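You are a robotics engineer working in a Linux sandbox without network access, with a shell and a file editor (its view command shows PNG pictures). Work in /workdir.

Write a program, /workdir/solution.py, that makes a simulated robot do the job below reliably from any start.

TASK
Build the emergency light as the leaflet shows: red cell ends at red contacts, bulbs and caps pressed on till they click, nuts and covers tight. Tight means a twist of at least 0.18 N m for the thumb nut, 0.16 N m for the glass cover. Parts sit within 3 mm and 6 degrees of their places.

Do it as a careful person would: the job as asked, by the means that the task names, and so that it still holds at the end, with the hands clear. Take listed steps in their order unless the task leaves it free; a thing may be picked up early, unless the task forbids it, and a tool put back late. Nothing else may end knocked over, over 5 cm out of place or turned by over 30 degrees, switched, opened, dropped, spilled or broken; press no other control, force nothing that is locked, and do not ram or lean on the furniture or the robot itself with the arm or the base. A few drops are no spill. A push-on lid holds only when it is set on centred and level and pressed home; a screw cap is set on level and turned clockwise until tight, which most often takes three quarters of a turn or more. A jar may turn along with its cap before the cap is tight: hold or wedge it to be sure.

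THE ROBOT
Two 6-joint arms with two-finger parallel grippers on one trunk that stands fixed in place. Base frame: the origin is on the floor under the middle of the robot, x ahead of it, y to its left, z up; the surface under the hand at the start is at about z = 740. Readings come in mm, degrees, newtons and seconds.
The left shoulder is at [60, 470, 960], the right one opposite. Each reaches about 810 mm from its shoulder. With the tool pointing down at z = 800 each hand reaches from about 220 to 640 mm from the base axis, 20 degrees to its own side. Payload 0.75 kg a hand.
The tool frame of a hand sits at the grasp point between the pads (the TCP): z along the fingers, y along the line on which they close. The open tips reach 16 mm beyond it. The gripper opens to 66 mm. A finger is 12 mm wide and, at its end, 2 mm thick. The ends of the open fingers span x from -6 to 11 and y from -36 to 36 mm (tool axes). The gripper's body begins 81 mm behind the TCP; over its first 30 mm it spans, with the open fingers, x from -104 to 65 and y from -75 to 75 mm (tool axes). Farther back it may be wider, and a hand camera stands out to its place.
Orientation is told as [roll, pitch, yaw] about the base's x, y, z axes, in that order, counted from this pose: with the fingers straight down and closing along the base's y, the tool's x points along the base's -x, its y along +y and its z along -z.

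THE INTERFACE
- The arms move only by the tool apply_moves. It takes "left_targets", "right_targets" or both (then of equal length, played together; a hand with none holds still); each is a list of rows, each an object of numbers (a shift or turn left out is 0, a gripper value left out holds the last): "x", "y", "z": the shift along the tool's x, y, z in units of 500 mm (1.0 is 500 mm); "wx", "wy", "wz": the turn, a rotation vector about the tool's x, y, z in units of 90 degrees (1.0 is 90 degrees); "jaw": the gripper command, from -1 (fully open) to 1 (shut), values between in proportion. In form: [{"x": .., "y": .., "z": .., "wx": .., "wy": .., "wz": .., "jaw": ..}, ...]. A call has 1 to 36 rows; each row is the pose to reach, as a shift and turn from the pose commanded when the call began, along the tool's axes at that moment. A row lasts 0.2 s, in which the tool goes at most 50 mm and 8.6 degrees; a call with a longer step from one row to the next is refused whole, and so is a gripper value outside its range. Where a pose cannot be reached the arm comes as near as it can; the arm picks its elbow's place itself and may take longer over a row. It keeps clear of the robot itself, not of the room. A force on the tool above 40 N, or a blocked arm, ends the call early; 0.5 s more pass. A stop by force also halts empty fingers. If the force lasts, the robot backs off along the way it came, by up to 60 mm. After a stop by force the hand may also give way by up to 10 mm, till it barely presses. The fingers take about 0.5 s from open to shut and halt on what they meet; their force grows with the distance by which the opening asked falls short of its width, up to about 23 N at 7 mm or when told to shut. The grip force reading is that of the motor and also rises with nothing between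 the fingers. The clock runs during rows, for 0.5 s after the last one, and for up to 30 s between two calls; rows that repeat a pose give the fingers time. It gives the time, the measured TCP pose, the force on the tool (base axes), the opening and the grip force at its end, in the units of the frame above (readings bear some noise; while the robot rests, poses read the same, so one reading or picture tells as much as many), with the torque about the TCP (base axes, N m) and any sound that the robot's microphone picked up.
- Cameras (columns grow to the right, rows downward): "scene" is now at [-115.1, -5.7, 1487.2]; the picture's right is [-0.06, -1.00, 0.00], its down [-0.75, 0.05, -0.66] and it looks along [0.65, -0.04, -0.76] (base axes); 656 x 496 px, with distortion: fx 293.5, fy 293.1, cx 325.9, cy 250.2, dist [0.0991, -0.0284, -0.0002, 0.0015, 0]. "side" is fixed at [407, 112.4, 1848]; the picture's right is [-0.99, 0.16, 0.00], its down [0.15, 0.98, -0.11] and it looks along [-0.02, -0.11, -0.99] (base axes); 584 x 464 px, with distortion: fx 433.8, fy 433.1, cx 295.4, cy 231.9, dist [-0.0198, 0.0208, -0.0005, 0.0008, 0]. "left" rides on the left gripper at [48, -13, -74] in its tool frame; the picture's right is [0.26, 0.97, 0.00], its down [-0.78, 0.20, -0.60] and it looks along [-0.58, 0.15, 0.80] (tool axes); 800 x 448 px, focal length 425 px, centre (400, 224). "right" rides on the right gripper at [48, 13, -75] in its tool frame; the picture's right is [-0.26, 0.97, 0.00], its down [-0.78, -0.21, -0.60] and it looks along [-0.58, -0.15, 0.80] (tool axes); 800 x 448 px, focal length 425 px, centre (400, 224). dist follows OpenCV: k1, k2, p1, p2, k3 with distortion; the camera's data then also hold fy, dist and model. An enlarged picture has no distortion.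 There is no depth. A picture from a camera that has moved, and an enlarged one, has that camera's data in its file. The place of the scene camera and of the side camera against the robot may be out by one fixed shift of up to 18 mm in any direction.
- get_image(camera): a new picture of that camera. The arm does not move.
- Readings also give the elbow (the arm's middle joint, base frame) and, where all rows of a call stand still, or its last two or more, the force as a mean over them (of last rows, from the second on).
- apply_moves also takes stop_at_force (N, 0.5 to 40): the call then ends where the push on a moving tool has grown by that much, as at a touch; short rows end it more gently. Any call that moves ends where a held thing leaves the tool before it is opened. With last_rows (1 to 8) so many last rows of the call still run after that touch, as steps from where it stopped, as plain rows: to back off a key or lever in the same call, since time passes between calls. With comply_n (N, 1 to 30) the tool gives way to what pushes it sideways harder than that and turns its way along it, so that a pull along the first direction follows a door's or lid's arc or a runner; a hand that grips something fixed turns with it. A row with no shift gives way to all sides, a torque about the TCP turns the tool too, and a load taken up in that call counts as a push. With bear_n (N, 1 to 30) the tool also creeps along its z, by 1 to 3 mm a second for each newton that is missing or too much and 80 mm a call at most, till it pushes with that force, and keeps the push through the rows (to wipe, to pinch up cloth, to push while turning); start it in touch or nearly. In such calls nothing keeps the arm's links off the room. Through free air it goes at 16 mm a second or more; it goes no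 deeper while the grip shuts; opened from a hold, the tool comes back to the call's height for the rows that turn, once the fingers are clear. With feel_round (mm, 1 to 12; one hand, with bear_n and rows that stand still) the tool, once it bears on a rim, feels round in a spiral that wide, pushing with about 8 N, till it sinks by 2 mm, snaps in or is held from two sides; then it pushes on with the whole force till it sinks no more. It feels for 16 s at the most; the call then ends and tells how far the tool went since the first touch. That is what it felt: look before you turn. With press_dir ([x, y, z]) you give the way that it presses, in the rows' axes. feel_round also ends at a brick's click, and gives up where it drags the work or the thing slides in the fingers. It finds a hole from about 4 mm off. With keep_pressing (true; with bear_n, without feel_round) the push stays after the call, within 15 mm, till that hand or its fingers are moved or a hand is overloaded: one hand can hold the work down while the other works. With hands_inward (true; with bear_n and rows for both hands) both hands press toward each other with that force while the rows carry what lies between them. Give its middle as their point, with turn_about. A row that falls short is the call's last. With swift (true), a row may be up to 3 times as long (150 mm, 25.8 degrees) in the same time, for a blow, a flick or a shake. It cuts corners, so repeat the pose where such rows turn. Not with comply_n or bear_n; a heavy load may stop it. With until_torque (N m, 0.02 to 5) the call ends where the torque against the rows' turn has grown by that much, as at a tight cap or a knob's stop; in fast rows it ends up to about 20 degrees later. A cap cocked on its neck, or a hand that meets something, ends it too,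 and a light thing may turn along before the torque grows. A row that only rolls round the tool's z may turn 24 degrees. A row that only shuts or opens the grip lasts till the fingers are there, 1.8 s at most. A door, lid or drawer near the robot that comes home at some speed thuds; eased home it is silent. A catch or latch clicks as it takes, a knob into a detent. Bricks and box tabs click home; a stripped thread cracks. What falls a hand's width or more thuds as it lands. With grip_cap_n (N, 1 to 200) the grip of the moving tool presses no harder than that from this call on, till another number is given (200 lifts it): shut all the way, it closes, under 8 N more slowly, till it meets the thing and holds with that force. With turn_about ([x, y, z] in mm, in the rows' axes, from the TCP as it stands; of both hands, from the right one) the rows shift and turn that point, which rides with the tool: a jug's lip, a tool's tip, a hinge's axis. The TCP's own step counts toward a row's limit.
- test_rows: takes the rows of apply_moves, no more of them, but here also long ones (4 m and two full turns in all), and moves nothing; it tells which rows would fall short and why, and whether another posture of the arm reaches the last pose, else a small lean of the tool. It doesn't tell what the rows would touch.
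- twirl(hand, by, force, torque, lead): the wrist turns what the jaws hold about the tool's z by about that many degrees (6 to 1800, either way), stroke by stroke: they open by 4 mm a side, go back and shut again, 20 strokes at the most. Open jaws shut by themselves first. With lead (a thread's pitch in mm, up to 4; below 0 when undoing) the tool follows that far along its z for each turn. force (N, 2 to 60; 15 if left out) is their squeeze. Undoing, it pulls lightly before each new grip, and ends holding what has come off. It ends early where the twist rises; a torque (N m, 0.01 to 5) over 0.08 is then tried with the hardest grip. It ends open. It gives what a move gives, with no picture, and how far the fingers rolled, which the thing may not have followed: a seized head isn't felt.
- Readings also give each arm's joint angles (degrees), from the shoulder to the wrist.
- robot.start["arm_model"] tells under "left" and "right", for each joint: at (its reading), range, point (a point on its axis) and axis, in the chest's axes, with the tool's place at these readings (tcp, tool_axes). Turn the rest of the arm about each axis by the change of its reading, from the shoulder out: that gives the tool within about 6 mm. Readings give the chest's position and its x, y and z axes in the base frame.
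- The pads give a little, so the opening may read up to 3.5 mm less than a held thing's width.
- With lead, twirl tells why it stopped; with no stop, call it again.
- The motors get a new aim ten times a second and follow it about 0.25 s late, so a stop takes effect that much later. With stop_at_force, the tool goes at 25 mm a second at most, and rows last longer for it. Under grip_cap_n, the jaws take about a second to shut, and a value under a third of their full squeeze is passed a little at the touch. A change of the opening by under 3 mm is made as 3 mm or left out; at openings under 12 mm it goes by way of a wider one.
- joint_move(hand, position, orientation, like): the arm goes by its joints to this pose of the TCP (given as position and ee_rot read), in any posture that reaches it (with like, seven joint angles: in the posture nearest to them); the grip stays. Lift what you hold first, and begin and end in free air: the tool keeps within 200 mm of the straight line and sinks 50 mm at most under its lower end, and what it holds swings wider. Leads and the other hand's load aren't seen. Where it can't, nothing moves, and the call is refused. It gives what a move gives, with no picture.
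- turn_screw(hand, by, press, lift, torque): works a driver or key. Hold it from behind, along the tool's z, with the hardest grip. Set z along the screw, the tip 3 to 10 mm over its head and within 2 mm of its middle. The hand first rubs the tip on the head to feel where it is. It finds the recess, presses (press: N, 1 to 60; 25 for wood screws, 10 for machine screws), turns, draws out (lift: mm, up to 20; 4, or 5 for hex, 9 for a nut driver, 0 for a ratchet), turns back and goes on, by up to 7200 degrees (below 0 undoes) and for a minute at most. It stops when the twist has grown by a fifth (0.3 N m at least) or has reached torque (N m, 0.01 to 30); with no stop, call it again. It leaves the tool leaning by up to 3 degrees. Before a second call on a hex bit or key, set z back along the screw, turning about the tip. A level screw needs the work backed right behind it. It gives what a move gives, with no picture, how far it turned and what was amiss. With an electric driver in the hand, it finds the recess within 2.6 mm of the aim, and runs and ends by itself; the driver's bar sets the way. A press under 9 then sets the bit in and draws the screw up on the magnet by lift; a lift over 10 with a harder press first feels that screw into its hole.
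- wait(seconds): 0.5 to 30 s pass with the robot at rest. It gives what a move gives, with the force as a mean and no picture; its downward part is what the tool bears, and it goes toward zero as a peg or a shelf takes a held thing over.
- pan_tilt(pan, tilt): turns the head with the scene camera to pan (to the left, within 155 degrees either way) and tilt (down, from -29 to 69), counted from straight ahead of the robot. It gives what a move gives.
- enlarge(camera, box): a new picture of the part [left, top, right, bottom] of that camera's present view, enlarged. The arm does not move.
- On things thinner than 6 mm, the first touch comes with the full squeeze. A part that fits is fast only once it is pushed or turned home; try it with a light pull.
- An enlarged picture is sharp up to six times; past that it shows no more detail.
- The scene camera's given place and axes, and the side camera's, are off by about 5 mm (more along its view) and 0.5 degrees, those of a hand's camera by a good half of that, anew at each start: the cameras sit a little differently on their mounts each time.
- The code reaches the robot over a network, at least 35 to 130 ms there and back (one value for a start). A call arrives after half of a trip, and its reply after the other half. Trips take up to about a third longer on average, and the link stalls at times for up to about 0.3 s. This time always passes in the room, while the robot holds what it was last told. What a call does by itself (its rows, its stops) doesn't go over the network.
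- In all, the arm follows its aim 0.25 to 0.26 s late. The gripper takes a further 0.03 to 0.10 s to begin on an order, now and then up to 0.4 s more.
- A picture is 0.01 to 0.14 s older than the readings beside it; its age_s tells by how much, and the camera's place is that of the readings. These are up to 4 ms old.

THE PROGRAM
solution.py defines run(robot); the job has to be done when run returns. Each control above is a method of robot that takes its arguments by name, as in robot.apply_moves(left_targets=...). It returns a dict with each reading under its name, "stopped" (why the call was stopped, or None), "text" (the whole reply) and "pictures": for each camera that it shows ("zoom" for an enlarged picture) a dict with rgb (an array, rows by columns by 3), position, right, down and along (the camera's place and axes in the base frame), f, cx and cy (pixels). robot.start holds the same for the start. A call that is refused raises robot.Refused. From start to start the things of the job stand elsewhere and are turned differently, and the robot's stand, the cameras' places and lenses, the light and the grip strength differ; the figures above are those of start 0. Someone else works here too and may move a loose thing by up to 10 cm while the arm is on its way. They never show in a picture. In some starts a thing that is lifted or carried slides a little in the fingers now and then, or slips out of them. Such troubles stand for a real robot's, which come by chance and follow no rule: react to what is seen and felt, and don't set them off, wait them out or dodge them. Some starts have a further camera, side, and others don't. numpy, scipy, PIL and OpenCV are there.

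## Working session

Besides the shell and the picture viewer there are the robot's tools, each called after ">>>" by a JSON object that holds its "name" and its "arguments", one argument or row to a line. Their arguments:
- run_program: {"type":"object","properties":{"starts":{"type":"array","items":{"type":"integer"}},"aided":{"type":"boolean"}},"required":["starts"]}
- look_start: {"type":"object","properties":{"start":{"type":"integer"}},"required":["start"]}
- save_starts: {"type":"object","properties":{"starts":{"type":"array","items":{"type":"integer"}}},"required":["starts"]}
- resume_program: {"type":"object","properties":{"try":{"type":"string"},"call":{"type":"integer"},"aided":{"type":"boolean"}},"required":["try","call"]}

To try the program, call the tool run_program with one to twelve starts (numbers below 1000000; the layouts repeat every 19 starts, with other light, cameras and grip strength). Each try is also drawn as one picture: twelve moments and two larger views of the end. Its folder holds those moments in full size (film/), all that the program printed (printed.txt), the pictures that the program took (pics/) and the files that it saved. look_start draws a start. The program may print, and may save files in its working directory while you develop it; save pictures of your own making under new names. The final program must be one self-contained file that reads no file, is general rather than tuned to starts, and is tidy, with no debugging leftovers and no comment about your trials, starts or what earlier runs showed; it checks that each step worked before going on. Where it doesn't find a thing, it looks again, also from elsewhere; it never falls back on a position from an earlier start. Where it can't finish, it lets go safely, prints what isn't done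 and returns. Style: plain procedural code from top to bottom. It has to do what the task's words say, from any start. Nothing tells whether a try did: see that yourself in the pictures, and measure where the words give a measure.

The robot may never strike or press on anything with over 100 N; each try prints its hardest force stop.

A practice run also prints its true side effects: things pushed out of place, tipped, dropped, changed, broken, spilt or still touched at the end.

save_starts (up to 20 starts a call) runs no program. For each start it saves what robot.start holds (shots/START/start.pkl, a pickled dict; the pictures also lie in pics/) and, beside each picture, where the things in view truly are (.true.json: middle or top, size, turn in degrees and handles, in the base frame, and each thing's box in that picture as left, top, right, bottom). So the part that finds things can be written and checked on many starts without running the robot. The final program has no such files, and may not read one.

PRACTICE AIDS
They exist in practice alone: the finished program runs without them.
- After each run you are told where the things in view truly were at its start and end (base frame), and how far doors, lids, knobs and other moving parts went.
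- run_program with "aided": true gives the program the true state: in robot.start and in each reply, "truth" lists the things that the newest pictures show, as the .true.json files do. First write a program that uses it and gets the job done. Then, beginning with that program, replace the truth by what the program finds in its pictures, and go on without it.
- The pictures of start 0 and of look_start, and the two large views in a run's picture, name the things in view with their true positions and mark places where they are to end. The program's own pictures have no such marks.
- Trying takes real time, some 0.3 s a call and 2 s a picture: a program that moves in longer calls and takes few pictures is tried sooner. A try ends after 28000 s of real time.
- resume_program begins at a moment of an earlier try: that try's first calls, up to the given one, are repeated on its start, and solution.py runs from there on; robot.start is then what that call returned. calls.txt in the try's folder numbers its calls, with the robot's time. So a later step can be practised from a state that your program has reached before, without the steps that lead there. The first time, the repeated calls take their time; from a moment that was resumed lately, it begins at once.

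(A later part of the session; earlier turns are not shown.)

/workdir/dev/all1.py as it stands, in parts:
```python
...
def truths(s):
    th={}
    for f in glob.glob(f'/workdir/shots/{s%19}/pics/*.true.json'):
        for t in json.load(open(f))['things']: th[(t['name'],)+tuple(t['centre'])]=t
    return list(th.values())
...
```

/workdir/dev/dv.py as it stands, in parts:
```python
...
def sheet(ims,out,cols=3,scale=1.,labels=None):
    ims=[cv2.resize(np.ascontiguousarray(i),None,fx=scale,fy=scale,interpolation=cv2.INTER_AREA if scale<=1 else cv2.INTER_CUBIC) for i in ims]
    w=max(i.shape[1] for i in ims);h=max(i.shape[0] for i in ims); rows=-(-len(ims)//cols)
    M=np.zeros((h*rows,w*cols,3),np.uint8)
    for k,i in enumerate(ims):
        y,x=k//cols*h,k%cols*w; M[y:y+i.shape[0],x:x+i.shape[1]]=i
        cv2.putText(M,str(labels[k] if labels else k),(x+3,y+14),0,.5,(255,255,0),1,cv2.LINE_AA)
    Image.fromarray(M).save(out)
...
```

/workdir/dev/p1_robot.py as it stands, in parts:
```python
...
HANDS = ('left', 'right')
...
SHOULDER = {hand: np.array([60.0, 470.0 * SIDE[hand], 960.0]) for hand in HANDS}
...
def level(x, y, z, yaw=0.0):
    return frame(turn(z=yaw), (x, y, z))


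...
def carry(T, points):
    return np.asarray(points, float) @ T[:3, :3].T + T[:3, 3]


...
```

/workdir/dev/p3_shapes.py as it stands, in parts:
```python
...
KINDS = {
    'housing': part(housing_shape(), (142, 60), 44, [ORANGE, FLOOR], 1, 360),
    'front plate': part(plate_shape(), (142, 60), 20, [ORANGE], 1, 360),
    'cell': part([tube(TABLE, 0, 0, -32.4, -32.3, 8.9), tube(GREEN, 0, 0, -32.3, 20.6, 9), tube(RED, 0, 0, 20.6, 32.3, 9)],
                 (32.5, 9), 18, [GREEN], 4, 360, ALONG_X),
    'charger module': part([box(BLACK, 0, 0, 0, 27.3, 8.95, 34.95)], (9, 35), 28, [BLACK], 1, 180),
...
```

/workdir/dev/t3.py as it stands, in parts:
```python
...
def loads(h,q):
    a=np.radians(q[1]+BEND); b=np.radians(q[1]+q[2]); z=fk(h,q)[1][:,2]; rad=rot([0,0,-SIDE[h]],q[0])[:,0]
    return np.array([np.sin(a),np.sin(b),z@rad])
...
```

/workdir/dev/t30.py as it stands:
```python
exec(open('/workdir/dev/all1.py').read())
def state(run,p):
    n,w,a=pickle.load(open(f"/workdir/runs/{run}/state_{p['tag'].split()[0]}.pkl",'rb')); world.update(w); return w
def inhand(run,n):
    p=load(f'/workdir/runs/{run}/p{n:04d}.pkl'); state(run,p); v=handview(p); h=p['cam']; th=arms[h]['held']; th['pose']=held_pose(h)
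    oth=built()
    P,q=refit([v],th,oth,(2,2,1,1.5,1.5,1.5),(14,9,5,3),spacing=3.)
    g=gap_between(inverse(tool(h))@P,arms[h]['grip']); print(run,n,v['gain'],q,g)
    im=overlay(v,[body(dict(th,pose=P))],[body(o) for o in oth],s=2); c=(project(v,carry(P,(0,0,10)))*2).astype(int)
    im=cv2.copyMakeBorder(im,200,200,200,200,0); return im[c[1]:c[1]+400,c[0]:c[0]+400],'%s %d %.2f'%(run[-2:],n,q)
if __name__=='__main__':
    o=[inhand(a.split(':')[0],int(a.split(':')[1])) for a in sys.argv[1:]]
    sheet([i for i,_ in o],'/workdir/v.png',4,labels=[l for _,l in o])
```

```bash
cd /workdir && cat dev/e20.py; echo ------; cat dev/t28.py; echo ------; cat dev/t31.py; echo -----; cat dev/t32.py; echo ----; cat dev/sh.py; ls runs | tail -12; nproc
```

```text
def peek(hand, thing, point, what):
    view = hand_view(hand); base = support()
    P, q = refit([view], base, world['things'], (6, 6, 4, 2, 2, 3), (16, 10, 6, 3))
    S = P @ inverse(base['seat']) @ thing['seat']
    B, qb = refit([view], dict(thing, pose=S), [dict(base, pose=P)], (2, 2, 1, 4, 4, 5), (10, 6, 3, 3), spacing=3.0)
    note(what, 'plate', q, gap_between(P, base['pose']), 'tip', carry(tool(hand), point) - S[:3, 3], 'thing', qb, gap_between(B, S), np.array(world['reading'][hand + '_wrist_force']), world['clicks'])
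def run(robot):
    restore_at(robot, '027_start1', 'bulb', 572)
    hand = 'right'; thing = min(loose('bulb'), key=lambda t: abs(t['pose'][1, 3] + 156))
    thing['seat'] = min(seats('bulb'), key=lambda s: seat_pose(s)[1, 3]); thing['pose'] = seat_pose(thing['seat'])
    check_work(hand_view(hand)); R = tool(hand)[:3, :3]; note('R', R[2] * 100, R[:, 2] * 100)
    clicks = world['clicks']
    for px in (2.5 - np.clip(20 * R[2, 0], -4.5, 4.5), 2.5 - np.sign(R[2, 0]) * 8, 2.5):
        point = np.array([px, 0, 16]); edge = np.array([2.6 - np.sign(R[2, 0]) * 5.9, 0, 16])
        T = frame(R, thing['pose'][:3, 3] + (KINDS[thing['kind']]['height'] + 1) * UP - R @ point)
        slide(hand, shifted(T, 14 * UP), 0); slide(hand, shifted(T, 5 * UP), 0); settle(hand, shifted(T, 4 * UP), 1.5, 2)
        peek(hand, thing, edge, 'above')
        slide(hand, shifted(T, -1.5 * UP), stride=5, free=False)
        peek(hand, thing, edge, 'touch')
        for force in (12, 21, 30):
            bear_down(hand, point, force); peek(hand, thing, edge, force)
        relax(hand); rise(hand, 20)
        if world['clicks'] > clicks: break
------
exec(open('dev/all1.py').read())
n,W,A=pickle.load(open('runs/015_start0/state_bearings.pkl','rb')); world.update(W)
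for h in HANDS: arms[h].update(A[h]); arms[h]['trim']*=0
pl=world['room']['plan']; note=lambda *a:0
for s in map(int,sys.argv[1:]):
    st=pickle.load(open(f'shots/{s}/start.pkl','rb')); th=[]
    for t in truths(s):
        k=[k for k in KINDS if k in t['name']]
        if k: th.append(dict(kind=k[0],pose=level(*t['centre'][:2],t['foot_top_z'][0],t['yaw'])))
    world['things']=th; c=things_of('glass cover')[0]
    th.append(dict(c,pose=shifted(c['pose'],(60,-110,0))))
    things_of('housing')[0]['seat']=np.eye(4); world['stand']=dict(things_of('front plate')[0])
    def remap():
        H=np.zeros(pl['seen'].shape); m=np.zeros(H.shape,np.uint8)
        cv2.fillConvexPoly(m,project(pl,carry(levelled(world['stand']['pose'],740),[(-85,-56,0),(85,-56,0),(85,56,0),(-85,56,0)])).astype(np.int32),1)
        if loose('front plate'): m*=0
        H[m>0]=12; world['room']=dict(plan=pl,heights=H,bare=(H==0)&~(cv2.dilate(covered(pl,world['things']).astype(np.uint8),np.ones((15,15)))>0))
    o=''; t0=time.time()
    for k in ORDER:
        if k in('cell','thumb nut'): remap()
        if not things_of(k): continue
        o+=' |'+k[:3]
        for _ in range(12):
            if not free_seats(k): break
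            try: p=choose(k)
            except Trouble as e:
                o+=' FAIL'; p=dict(thing=loose(k)[0],goal=seat_pose(free_seats(k)[0]))
            else: o+=' %s%s%.0f/%.0f'%('D' if 'shift' in p else '~' if 'relay' in p else '',p['hand'][0],np.degrees(np.arccos(-p['grip'][2,2])),p['cost'])
            if 'shift' in p: o+=str((p['goal']-support()['pose'])[:2,3].astype(int)); move_work(p['goal'])
            elif 'relay' in p: p['thing'].update(pose=p['goal'],relayed=True)
            else: p['thing'].update(pose=p['goal'],seat=inverse(seat_pose(np.eye(4)))@p['goal'])
    print(s,o,'%.0fs'%(time.time()-t0),flush=True)
------
exec(open('/workdir/dev/t30.py').read().split("if __name__")[0])
def carries(run):
    for l in open(f'/workdir/runs/{run}/notes.txt'):
        if ' in hand ' in l: yield int(l.split()[0])
out=[]
for run in sys.argv[1:]:
  for n in carries(run):
    p=load(f'/workdir/runs/{run}/p{n:04d}.pkl'); state(run,p); v=dict(handview(p),plain=.6); h=p['cam']; th=arms[h]['held']
    if th['kind'] not in ('thumb nut','green cap','red cap','bulb','reflector','glass cover'): continue
    P0=held_pose(h); oth=built(); res=[]
    for s in (0,2,4,6,8):
        th['pose']=shifted(P0,-s*UP)
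        P,q=refit([v],th,oth,(1.5,1.5,1,1,1,1),(8,5,3),spacing=3.)
        res.append((q,gap_between(inverse(tool(h))@P,arms[h]['grip'])))
    b=int(np.argmax([r[0] for r in res]))
    print(run[-2:],n,th['kind'][:7],' '.join('%2.0f'%(r[0]*99) for r in res),'|',res[0][1][:3].round(1),res[b][1][:3].round(1) if b and res[b][0]>res[0][0]+.03 else '')
-----
exec(open('/workdir/dev/t30.py').read().split("if __name__")[0])
def seen(run):
    L=[l.split() for l in open(f'/workdir/runs/{run}/notes.txt')]; goal=None
    for l in L:
        if l[2]=='=====': import re; goal=np.array(re.findall(r'\[([^\]]*)\]',' '.join(l))[1].split(),float)
        if l[2]=='seen': yield int(l[0]),goal
ims=[];lab=[]
for run in sys.argv[1:]:
  prev=None
  for n,goal in seen(run):
    p=load(f'/workdir/runs/{run}/p{n:04d}.pkl'); name=p['tag']
    state(run,p); v=handview(p); h=p['cam']
    if name=='front plate': th=things_of(name)[0]; th['seat']=seats(name)[0]; th['pose']=seat_pose(th['seat'])
    else:
        S=min(seats(name),key=lambda s:np.linalg.norm(seat_pose(s)[:2,3]-goal)); th=dict(kind=name,seat=S,pose=seat_pose(S)); world['things'].append(th)
    _n=note; note=lambda *a:0
    try: check_work(v)
    except Trouble: print('no work'); continue
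    note=_n; P0=th['pose']; row=[]
    for plain in (0,.6):
        v['plain']=plain; res=[]
        for dz in (-4,-2,0,2,4):
            t=dict(th,pose=shifted(P0,dz*UP))
            P,q=refit([v],t,[o for o in built() if o is not th],(.7,.7,.3,.7,.7,1),(6,4,3),spacing=3.); res.append(q)
        row.append(' '.join('%2.0f'%(r*99) for r in res))
    P,q=refit([v],th,built(),(1,1,3,3,3,2),(12,8,5,3),spacing=3.)
    print(run[-2:],n,name[:7].ljust(7),' | '.join(row),'|','%.2f'%q,gap_between(P,P0).round(1))
----
import sys; sys.path.insert(0,'/workdir/dev')
from dv import *
run=sys.argv[1]; ns=[int(a) for a in sys.argv[2:] if a.isdigit()]
fs=sorted(glob.glob(f'/workdir/runs/{run}/p*.pkl')); ps=[load(f) for f in fs if (int(f[-8:-4]) in ns if len(ns)!=2 else ns[0]<=int(f[-8:-4])<=ns[1])]
sheet([p['rgb'] for p in ps],'/workdir/v.png',2 if len(ps)<=6 else 3,1. if len(ps)<=4 else .8 if len(ps)<=6 else .6,[p['file'][-8:-4]+p['cam'] for p in ps])
020_start18
021_start18
022_start18
023_start18
024_start18
025_start18
026_start18
027_start0
027_start1
027_start2
027_start5
028_start1
2
```

```bash
cd /workdir && cat runs/028*/notes.txt | cut -c1-220 | head -50; cat dev/dv.py; cat dev/all1.py | head -40
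```

```text
573 t880 work 0.72 [-0.0 0.7 0.1 0.1 0.4 0.1]
573 t880 R [-28.7 0.2 -95.8] [19.3 21.2 -95.8]
576 t882 above plate 0.83 [0.3 0.1 -0.1 0.1 -0.1 -0.1] tip [-1.7 -1.0 31.7] thing 0.53 [0.2 0.5 0.0 -0.0 0.3 0.0] [1.2 0.8 4.1] 2
578 t883 touch plate 0.77 [0.4 -0.2 0.1 0.2 -0.2 -0.1] tip [-0.4 -0.7 27.5] thing 0.40 [0.4 0.5 0.1 0.0 0.2 0.0] [1.0 1.5 4.5] 2
580 t885 12 plate 0.78 [0.5 -0.1 -0.1 0.4 -0.3 -0.1] tip [-1.7 -2.2 26.5] thing 0.32 [-0.2 0.0 0.1 0.5 -0.4 -0.0] [4.5 4.8 9.9] 2
582 t887 21 plate 0.81 [0.8 -0.2 0.2 0.4 -0.3 -0.2] tip [-3.0 -3.8 26.5] thing 0.23 [-0.1 -0.1 -0.1 0.7 0.0 0.0] [4.1 3.8 15.9] 2
584 t888 30 plate 0.76 [0.4 -0.2 -0.0 0.4 -0.3 -0.1] tip [-4.6 -5.4 26.4] thing 0.18 [-0.1 0.1 0.0 -0.3 -0.3 -0.0] [11.4 11.5 24.8] 2
589 t894 above plate 0.73 [0.1 -0.1 0.1 0.1 0.0 -0.1] tip [0.2 1.7 31.4] thing 0.46 [0.4 0.6 -0.0 -0.2 0.3 0.0] [2.1 2.0 4.0] 2
591 t895 touch plate 0.74 [0.4 0.0 -0.0 0.2 -0.1 -0.0] tip [2.6 4.0 27.3] thing 0.47 [0.5 0.5 0.1 -0.3 0.3 0.0] [-15.3 -15.0 2.0] 2
593 t897 12 plate 0.72 [0.4 -0.0 0.2 0.1 -0.1 -0.0] tip [2.2 3.4 26.8] thing 0.51 [0.2 0.2 -0.0 0.2 -0.1 -0.0] [2.2 0.7 10.3] 2
595 t898 21 plate 0.77 [0.5 -0.1 -0.2 0.1 -0.0 -0.1] tip [1.8 3.3 25.8] thing 0.41 [-0.7 -0.6 -0.0 0.3 -1.0 -0.0] [9.6 10.4 18.8] 3
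597 t900 30 plate 0.77 [0.7 -0.1 0.0 0.2 -0.1 -0.1] tip [1.0 2.4 25.7] thing 0.42 [-0.7 -0.5 -0.1 0.5 -0.9 -0.0] [10.2 11.1 26.5] 3
import pickle,glob,cv2,numpy as np,os
from PIL import Image
def load(f):
    p=pickle.load(open(f,'rb')); p['rgb']=cv2.imdecode(p['rgb'],1); p['file']=f; return p
def loadrun(d): return [load(f) for f in sorted(glob.glob(d+'/p*.pkl'))]
def sheet(ims,out,cols=3,scale=1.,labels=None):
    ims=[cv2.resize(np.ascontiguousarray(i),None,fx=scale,fy=scale,interpolation=cv2.INTER_AREA if scale<=1 else cv2.INTER_CUBIC) for i in ims]
    w=max(i.shape[1] for i in ims);h=max(i.shape[0] for i in ims); rows=-(-len(ims)//cols)
    M=np.zeros((h*rows,w*cols,3),np.uint8)
    for k,i in enumerate(ims):
        y,x=k//cols*h,k%cols*w; M[y:y+i.shape[0],x:x+i.shape[1]]=i
        cv2.putText(M,str(labels[k] if labels else k),(x+3,y+14),0,.5,(255,255,0),1,cv2.LINE_AA)
    Image.fromarray(M).save(out)
def mkview(p):
    T=frame(np.c_[p['right'],p['down'],p['along']],p['position'])
    T[:3,:3]=Rot.from_matrix(T[:3,:3]).as_matrix()
    return dict(T=T,f=p['f'],c=np.array([p['cx'],p['cy']])-.5,tint=features(p['rgb']),rgb=p['rgb'],blind=[],margin=4)
def overlay(v,things,others=(),s=1,im=None):
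    if im is None: im=cv2.resize(v['rgb'],None,fx=s,fy=s,interpolation=cv2.INTER_CUBIC)
    for k,(solids,T) in enumerate(things):
        pts,n,a,b,*_=visible_edges(v,solids,T,list(others)+things[:k]+things[k+1:],4.0)
        if not len(pts): continue
        u=project(v,carry(T,pts)); o,st=find_edges(v,u,n,a,b,3)
        for q,oo,ss in zip(u,o,st):
            cv2.circle(im,tuple(int(x) for x in ((q+.5)*s-.5)*16),14,(0,255,0) if abs(oo)<1.5 and ss>.15 else (255,0,255),-1,cv2.LINE_AA,4)
    for h in v['blind']: cv2.polylines(im,[(h*s).astype(np.int32)],True,(255,255,0))
    return im
def bundle(views,poses,groups,fn,P,free,reaches,prior=None,spread=(30,30,30,10,10,10)):
    """views[i] uses poses[groups[i]]"""
    P=dict(P); poses=dict(poses); P0=dict(P); keys=sorted(set(groups)); n=len(free); poses0=dict(poses)
    for reach in reaches:
        m=fn(P); data=[]
        for v,g in zip(views,groups):
            T=poses[g]; pts,nr,a,b,rc=visible_edges(v,m,T,v.get('others',[]))
            if len(pts)<5: continue
            u=project(v,carry(T,pts)); o,st=find_edges(v,u,nr,a,b,reach)
            s=m[rc]; d=pts[:,:2]-s[:,1:3]; r=np.linalg.norm(d,axis=1); inner=(s[:,0]==1)&(abs(r-s[:,6])<abs(r-s[:,5]))
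            uv=np.where(s[:,:1]==1,d/r[:,None],d/np.maximum(s[:,5:7],1e-6)); w=(pts[:,2]-s[:,3])/(s[:,4]-s[:,3])
            data.append((v,g,rc,uv,w,inner,nr,(u*nr).sum(1)+o,st))
        def res(d,m,T):
            v,g,rc,uv,w,inner,nr,at,st=d; s=m[rc]
            rad=np.where(s[:,:1]==1,np.where(inner,s[:,6],s[:,5])[:,None],s[:,5:7])
            pts=np.c_[s[:,1:3]+uv*rad,s[:,3]+w*(s[:,4]-s[:,3])]
            return (project(v,carry(T,pts))*nr).sum(1)-at
        for sc in np.geomspace(reach*.7,max(.6,reach*.2),3):
            m=fn(P); ms=[fn(dict(P,**{k:P[k]+.01})) for k in free]
            N=n+6*len(keys); H=np.diag(np.r_[np.full(n,.05),np.tile(np.array(spread,float)**-2,len(keys))]); gr=np.zeros(N); allr=[]
            for d in data:
                T=poses[d[1]]; r=res(d,m,T); allr.append(r[d[8]>.15])
                J=np.stack([res(d,mm,T) for mm in ms]+[res(d,m,nudged(T,.01*e)) for e in np.eye(6)],1); J=(J-r[:,None])/.01
                w=d[8]/(1+(r/sc)**2)**2/sc**2; ix=np.r_[np.arange(n),n+6*keys.index(d[1])+np.arange(6)]
                H[np.ix_(ix,ix)]+=J.T*w@J; gr[ix]+=J.T*w@r
            x=-np.linalg.solve(H,gr)
            for k,dx in zip(free,x): P[k]+=dx
            for j,g in enumerate(keys): poses[g]=nudged(poses[g],x[n+6*j:n+6*j+6])
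        print(reach,'mad %.3f'%np.median(abs(np.concatenate(allr))),end='; ')
    sd=np.sqrt(np.diag(np.linalg.inv(H)))
    print('\n'+', '.join(f'{k}={P[k]:.2f}'+('?' if s>.15 else '') for k,s in zip(free,sd)))
    return P,poses
import pickle,glob,json,os,time,sys
for _f in sorted(glob.glob('/workdir/dev/p[0-9]_*.py')): exec(compile(open(_f).read(),_f,'exec'))
exec(open("/workdir/dev/dv.py").read())
def note(*a): print(*a)
np.set_printoptions(precision=2,suppress=True,linewidth=200)
TR5={'left':np.r_[-0.22,0.07,-0.45,0.64,-0.25,-2.78,-3,-.2,-1.6,-2.4,1.9,1.2,0,0,0],'right':np.r_[0.67,0.27,0.14,-2.48,1.98,2.51,7.2,2.6,-1.8,-4.9,-1.6,-2.0,0,0,0]}
def truths(s):
    th={}
    for f in glob.glob(f'/workdir/shots/{s%19}/pics/*.true.json'):
        for t in json.load(open(f))['things']: th[(t['name'],)+tuple(t['centre'])]=t
    return list(th.values())
def oldview(p,trim):
    h=p['cam']; world['reading']=p['r']; arms[h].update(trim=trim[h],mount=inverse(read_pose(h))@camera_pose(p))
    return make_view(p['rgb'],tool(h)@camera_mount(h),p['f'],(p['cx']-.5,p['cy']-.5))
_ov=oldview
def oldview(p,trim):
    v=_ov(p,trim); v['blind']=finger_outlines(v,tool(p['cam']),opening(p['cam'])); return v
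def sceneviews(P): return [make_view(p['rgb'],camera_pose(p),p['f'],(p['cx']-.5,p['cy']-.5)) for p in P if p['cam']=='scene']
def handview(p):
    h=p['cam']; arms[h].update(p['arms'][h]); world.setdefault('clicks',0); take_reading(p['r'])
    v=make_view(p['rgb'],tool(h)@camera_mount(h),p['f'],(p['cx']-.5,p['cy']-.5)); v['blind']=finger_outlines(v,tool(h),opening(h)); return v
```

```bash
cd /workdir && for r in 027_start1 027_start2 027_start5; do echo $r; grep -E '=====.*(cap|bulb)| press ' runs/$r/notes.txt | cut -c1-150; done; cat dev/t30.py; cat dev/jl.py
```

```text
027_start1
493 t773 ===== green cap right  7.44 32.00 [355.8 -252.8] [495.5 43.7] [52.6 54.9 52.9 -14.1 42.3 -149.2]
516 t806 press 12 [-2.9 -3.1 -2.4] [-0.4 -1.9 9.0] 1
519 t810 ===== red cap right  6.02 24.00 [339.1 -211.7] [463.2 41.3] [54.3 54.6 51.0 -9.9 51.7 -150.9]
541 t840 press 12 [-0.3 -2.5 0.4] [8.5 12.6 8.7] 0
542 t842 press 21 [-4.3 -10.7 -3.2] [7.9 11.5 19.1] 0
543 t843 press 30 [-13.1 -26.0 -31.8] [7.9 9.7 12.0] 0
550 t852 press 12 [0.0 -0.9 -0.5] [9.7 14.3 12.9] 1
553 t856 ===== bulb right  2.88 16.00 [384.8 -156.5] [481.9 -19.9] [46.4 52.1 54.8 1.5 56.3 1.1]
576 t884 press 12 [-1.3 -0.9 -0.6] [-0.2 -0.1 8.3] 0
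577 t886 press 21 [-2.2 -2.6 -0.3] [13.8 14.8 17.8] 0
578 t888 press 30 [-3.5 -3.9 -0.5] [12.8 13.3 25.2] 0
585 t897 press 12 [-1.4 -2.6 -0.4] [-10.4 -10.4 8.5] 0
586 t898 press 21 [-2.1 -3.7 -0.3] [1.0 2.2 17.1] 0
587 t900 press 30 [-3.5 -5.6 -0.7] [-1.3 -0.1 24.4] 0
598 t911 ===== bulb right relay 4.62 8.00 [421.0 -253.7] [350.0 40.0] [60.0 55.7 56.4 1.5 59.2 2.3]
614 t933 ===== bulb left  1.21 0.00 [349.9 39.8] [476.3 104.8] [41.1 50.8 56.0 -0.2 73.6 -1.6]
644 t972 press 12 [1.4 -0.5 -0.1] [-10.8 9.2 8.4] 0
645 t974 press 21 [1.5 -0.5 -1.2] [-2.7 2.4 15.9] 1
027_start2
470 t749 ===== green cap right  5.84 24.00 [244.2 -231.4] [472.1 22.3] [52.5 53.6 52.8 -12.1 54.8 -143.9]
494 t777 press 12 [-1.0 -2.0 -1.2] [4.3 6.0 10.3] 0
495 t778 press 21 [-4.1 -5.2 -1.0] [-2.7 -4.5 21.0] 0
496 t780 press 30 [1.4 -35.9 -32.6] [-0.9 -2.1 -1.5] 0
505 t790 press 12 [-2.7 -1.2 -12.0] [-2.3 -4.0 11.3] 0
506 t792 press 21 [-3.8 -1.9 -12.4] [5.2 6.4 22.2] 0
507 t794 press 30 [-5.7 -4.3 -12.8] [-7.6 -9.6 1.1] 0
518 t806 ===== red cap right  4.86 16.00 [316.1 -235.4] [440.2 24.4] [50.9 54.1 49.7 2.5 62.0 -2.0]
538 t830 press 12 [-0.8 -1.1 0.5] [-2.5 -2.6 7.7] 1
541 t834 ===== bulb right  1.70 8.00 [285.8 -184.6] [450.3 -38.7] [46.9 50.7 56.4 0.5 66.8 9.8]
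561 t857 press 12 [0.1 -1.0 -0.8] [10.2 10.2 13.2] 0
562 t859 press 21 [0.0 -1.4 -1.4] [-6.1 -6.6 16.5] 1
565 t863 ===== bulb right relay 4.27 0.00 [388.4 -165.8] [300.0 10.0] [62.1 51.1 65.3 1.7 65.4 4.4]
583 t882 ===== bulb left  1.21 0.00 [301.2 10.4] [461.9 85.0] [44.2 51.2 55.3 0.1 72.6 -3.8]
608 t916 press 12 [0.3 -0.1 0.1] [-1.9 2.2 10.3] 0
609 t917 press 21 [0.2 0.2 -1.2] [9.2 -9.3 21.6] 1
027_start5
445 t822 ===== green cap right  2.99 8.00 [370.4 -171.0] [424.2 3.5] [52.5 53.3 49.9 1.7 66.6 3.9]
471 t852 press 12 [-4.2 -2.9 -1.9] [-1.3 -0.4 9.9] 0
472 t853 press 21 [-6.3 -5.7 -3.1] [-0.4 0.7 17.4] 1
475 t858 ===== red cap right  3.38 0.00 [258.4 -245.5] [392.2 2.9] [54.7 56.4 43.5 2.6 77.9 5.9]
498 t885 press 12 [1.5 1.3 1.2] [-0.2 0.7 7.5] 0
499 t887 press 21 [1.8 1.4 -0.1] [1.0 -0.3 15.5] 1
502 t891 ===== bulb right  1.30 0.00 [334.6 -298.0] [410.1 -58.6] [49.3 46.8 63.6 2.8 67.4 0.3]
526 t921 press 12 [0.0 0.2 -0.4] [7.8 10.0 12.1] 0
527 t923 press 21 [0.1 -0.0 -1.9] [7.4 9.4 19.4] 1
530 t927 ===== bulb right  4.50 16.00 [353.9 -223.7] [407.1 64.8] [56.4 58.0 42.9 4.1 61.1 -7.8]
561 t964 press 12 [-0.6 -2.6 0.1] [-9.4 -14.0 8.0] 0
562 t965 press 21 [-1.7 -3.3 0.3] [-5.5 -9.7 15.5] 0
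563 t967 press 30 [-2.9 -4.7 -0.1] [6.2 11.1 24.9] 0
570 t977 press 12 [-1.9 -2.1 -0.1] [9.6 15.1 11.2] 0
571 t979 press 21 [-4.2 -4.8 0.1] [-4.7 -7.7 15.3] 0
572 t980 press 30 [-4.7 -5.3 0.0] [12.3 20.1 25.2] 0
exec(open('/workdir/dev/all1.py').read())
def state(run,p):
    n,w,a=pickle.load(open(f"/workdir/runs/{run}/state_{p['tag'].split()[0]}.pkl",'rb')); world.update(w); return w
def inhand(run,n):
    p=load(f'/workdir/runs/{run}/p{n:04d}.pkl'); state(run,p); v=handview(p); h=p['cam']; th=arms[h]['held']; th['pose']=held_pose(h)
    oth=built()
    P,q=refit([v],th,oth,(2,2,1,1.5,1.5,1.5),(14,9,5,3),spacing=3.)
    g=gap_between(inverse(tool(h))@P,arms[h]['grip']); print(run,n,v['gain'],q,g)
    im=overlay(v,[body(dict(th,pose=P))],[body(o) for o in oth],s=2); c=(project(v,carry(P,(0,0,10)))*2).astype(int)
    im=cv2.copyMakeBorder(im,200,200,200,200,0); return im[c[1]:c[1]+400,c[0]:c[0]+400],'%s %d %.2f'%(run[-2:],n,q)
if __name__=='__main__':
    o=[inhand(a.split(':')[0],int(a.split(':')[1])) for a in sys.argv[1:]]
    sheet([i for i,_ in o],'/workdir/v.png',4,labels=[l for _,l in o])
exec(open('/workdir/dev/all1.py').read())
def logs(run): return [json.loads(l) for l in open(f'/workdir/runs/{run}/log.jsonl')]
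def jtable(run,h,a,b):
    L=[d for d in logs(run) if 'r' in d and 'left_position' in d['r']]
    for d,e in zip(L,L[1:]):
        if a<=d['n']<=b and d['name']=='apply_moves':
            world['clicks']=0; take_reading(d['r']); q=joints(h); aim=np.array(e['aim'][h]); print(d['n'],'q',q,'lag',q-aim,'p',read_pose(h)[:3,3].round(1))
    print('play',play_of(h,q))
```

```bash
cd /workdir && python - <<'E'
import json,glob,collections
c=collections.Counter()
for f in glob.glob('runs/02[0-8]_*/log.jsonl'):
    for l in open(f):
        d=json.loads(l)
        if 'r' in d and d['r'].get('stopped'):
            import re; c[re.sub(r'[\d.]+','#',d['r']['stopped'])]+=1
        if 'r' in d and d['r'].get('heard'): c['H '+re.sub(r'[\d.]+','#',str(d['r']['heard']))]+=1
for k,v in c.most_common(): print(v,k[:200])
E
cat > dev/t33.py <<'E'
exec(open('dev/all1.py').read())
ims=[]
for s in range(19):
    im=np.full((330,520,3),255,np.uint8); f=lambda p:np.c_[(600-p[:,1])*.45,(850-p[:,0])*.45].astype(np.int32)
    for h in HANDS: cv2.circle(im,tuple(f(SHOULDER[h][None])[0].tolist()),int(545*.45),(200,200,200))
    for t in truths(s):
        k=[k for k in KINDS if k in t['name']]
        T=level(*t['centre'][:2],0,t['yaw'])
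        if k:
            a,b=KINDS[k[0]]['half']; col={'housing':(255,160,0),'front plate':(200,100,0),'cell':(0,160,0),'bulb':(200,200,0),'reflector':(0,180,255),'glass cover':(0,0,0),'thumb nut':(255,0,255),'green cap':(0,255,0),'red cap':(255,0,0)}.get(k[0],(0,0,255))
            cv2.polylines(im,[f(carry(T,[(-a,-b,0),(a,-b,0),(a,b,0),(-a,b,0)]))],True,col,2)
    ims.append(im)
sheet(ims,'v.png',5,.66)
E
python dev/t33.py
```

```text
12 H snap
7 stopped in row # (right hand): the torque grew by the amount asked; the commanded pose is now the measured one
7 stopped in row # (left hand): the torque grew by the amount asked; the commanded pose is now the measured one
4 stopped in row # (left hand): the force on the tool passed its limit at # N (the readings are from after the stop); the commanded pose is now the measured one
3 stopped in row # (right hand): the force on the tool passed its limit at # N (the readings are from after the stop); the commanded pose is now the measured one
3 stopped in row # (left hand): the held thing left the tool; the commanded pose is now the measured one
1 stopped in row # (left hand): it sank and bears again, or is held from two sides; the commanded pose is now the measured one
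1 stopped in row # (right hand): the held thing left the tool; the commanded pose is now the measured one
```

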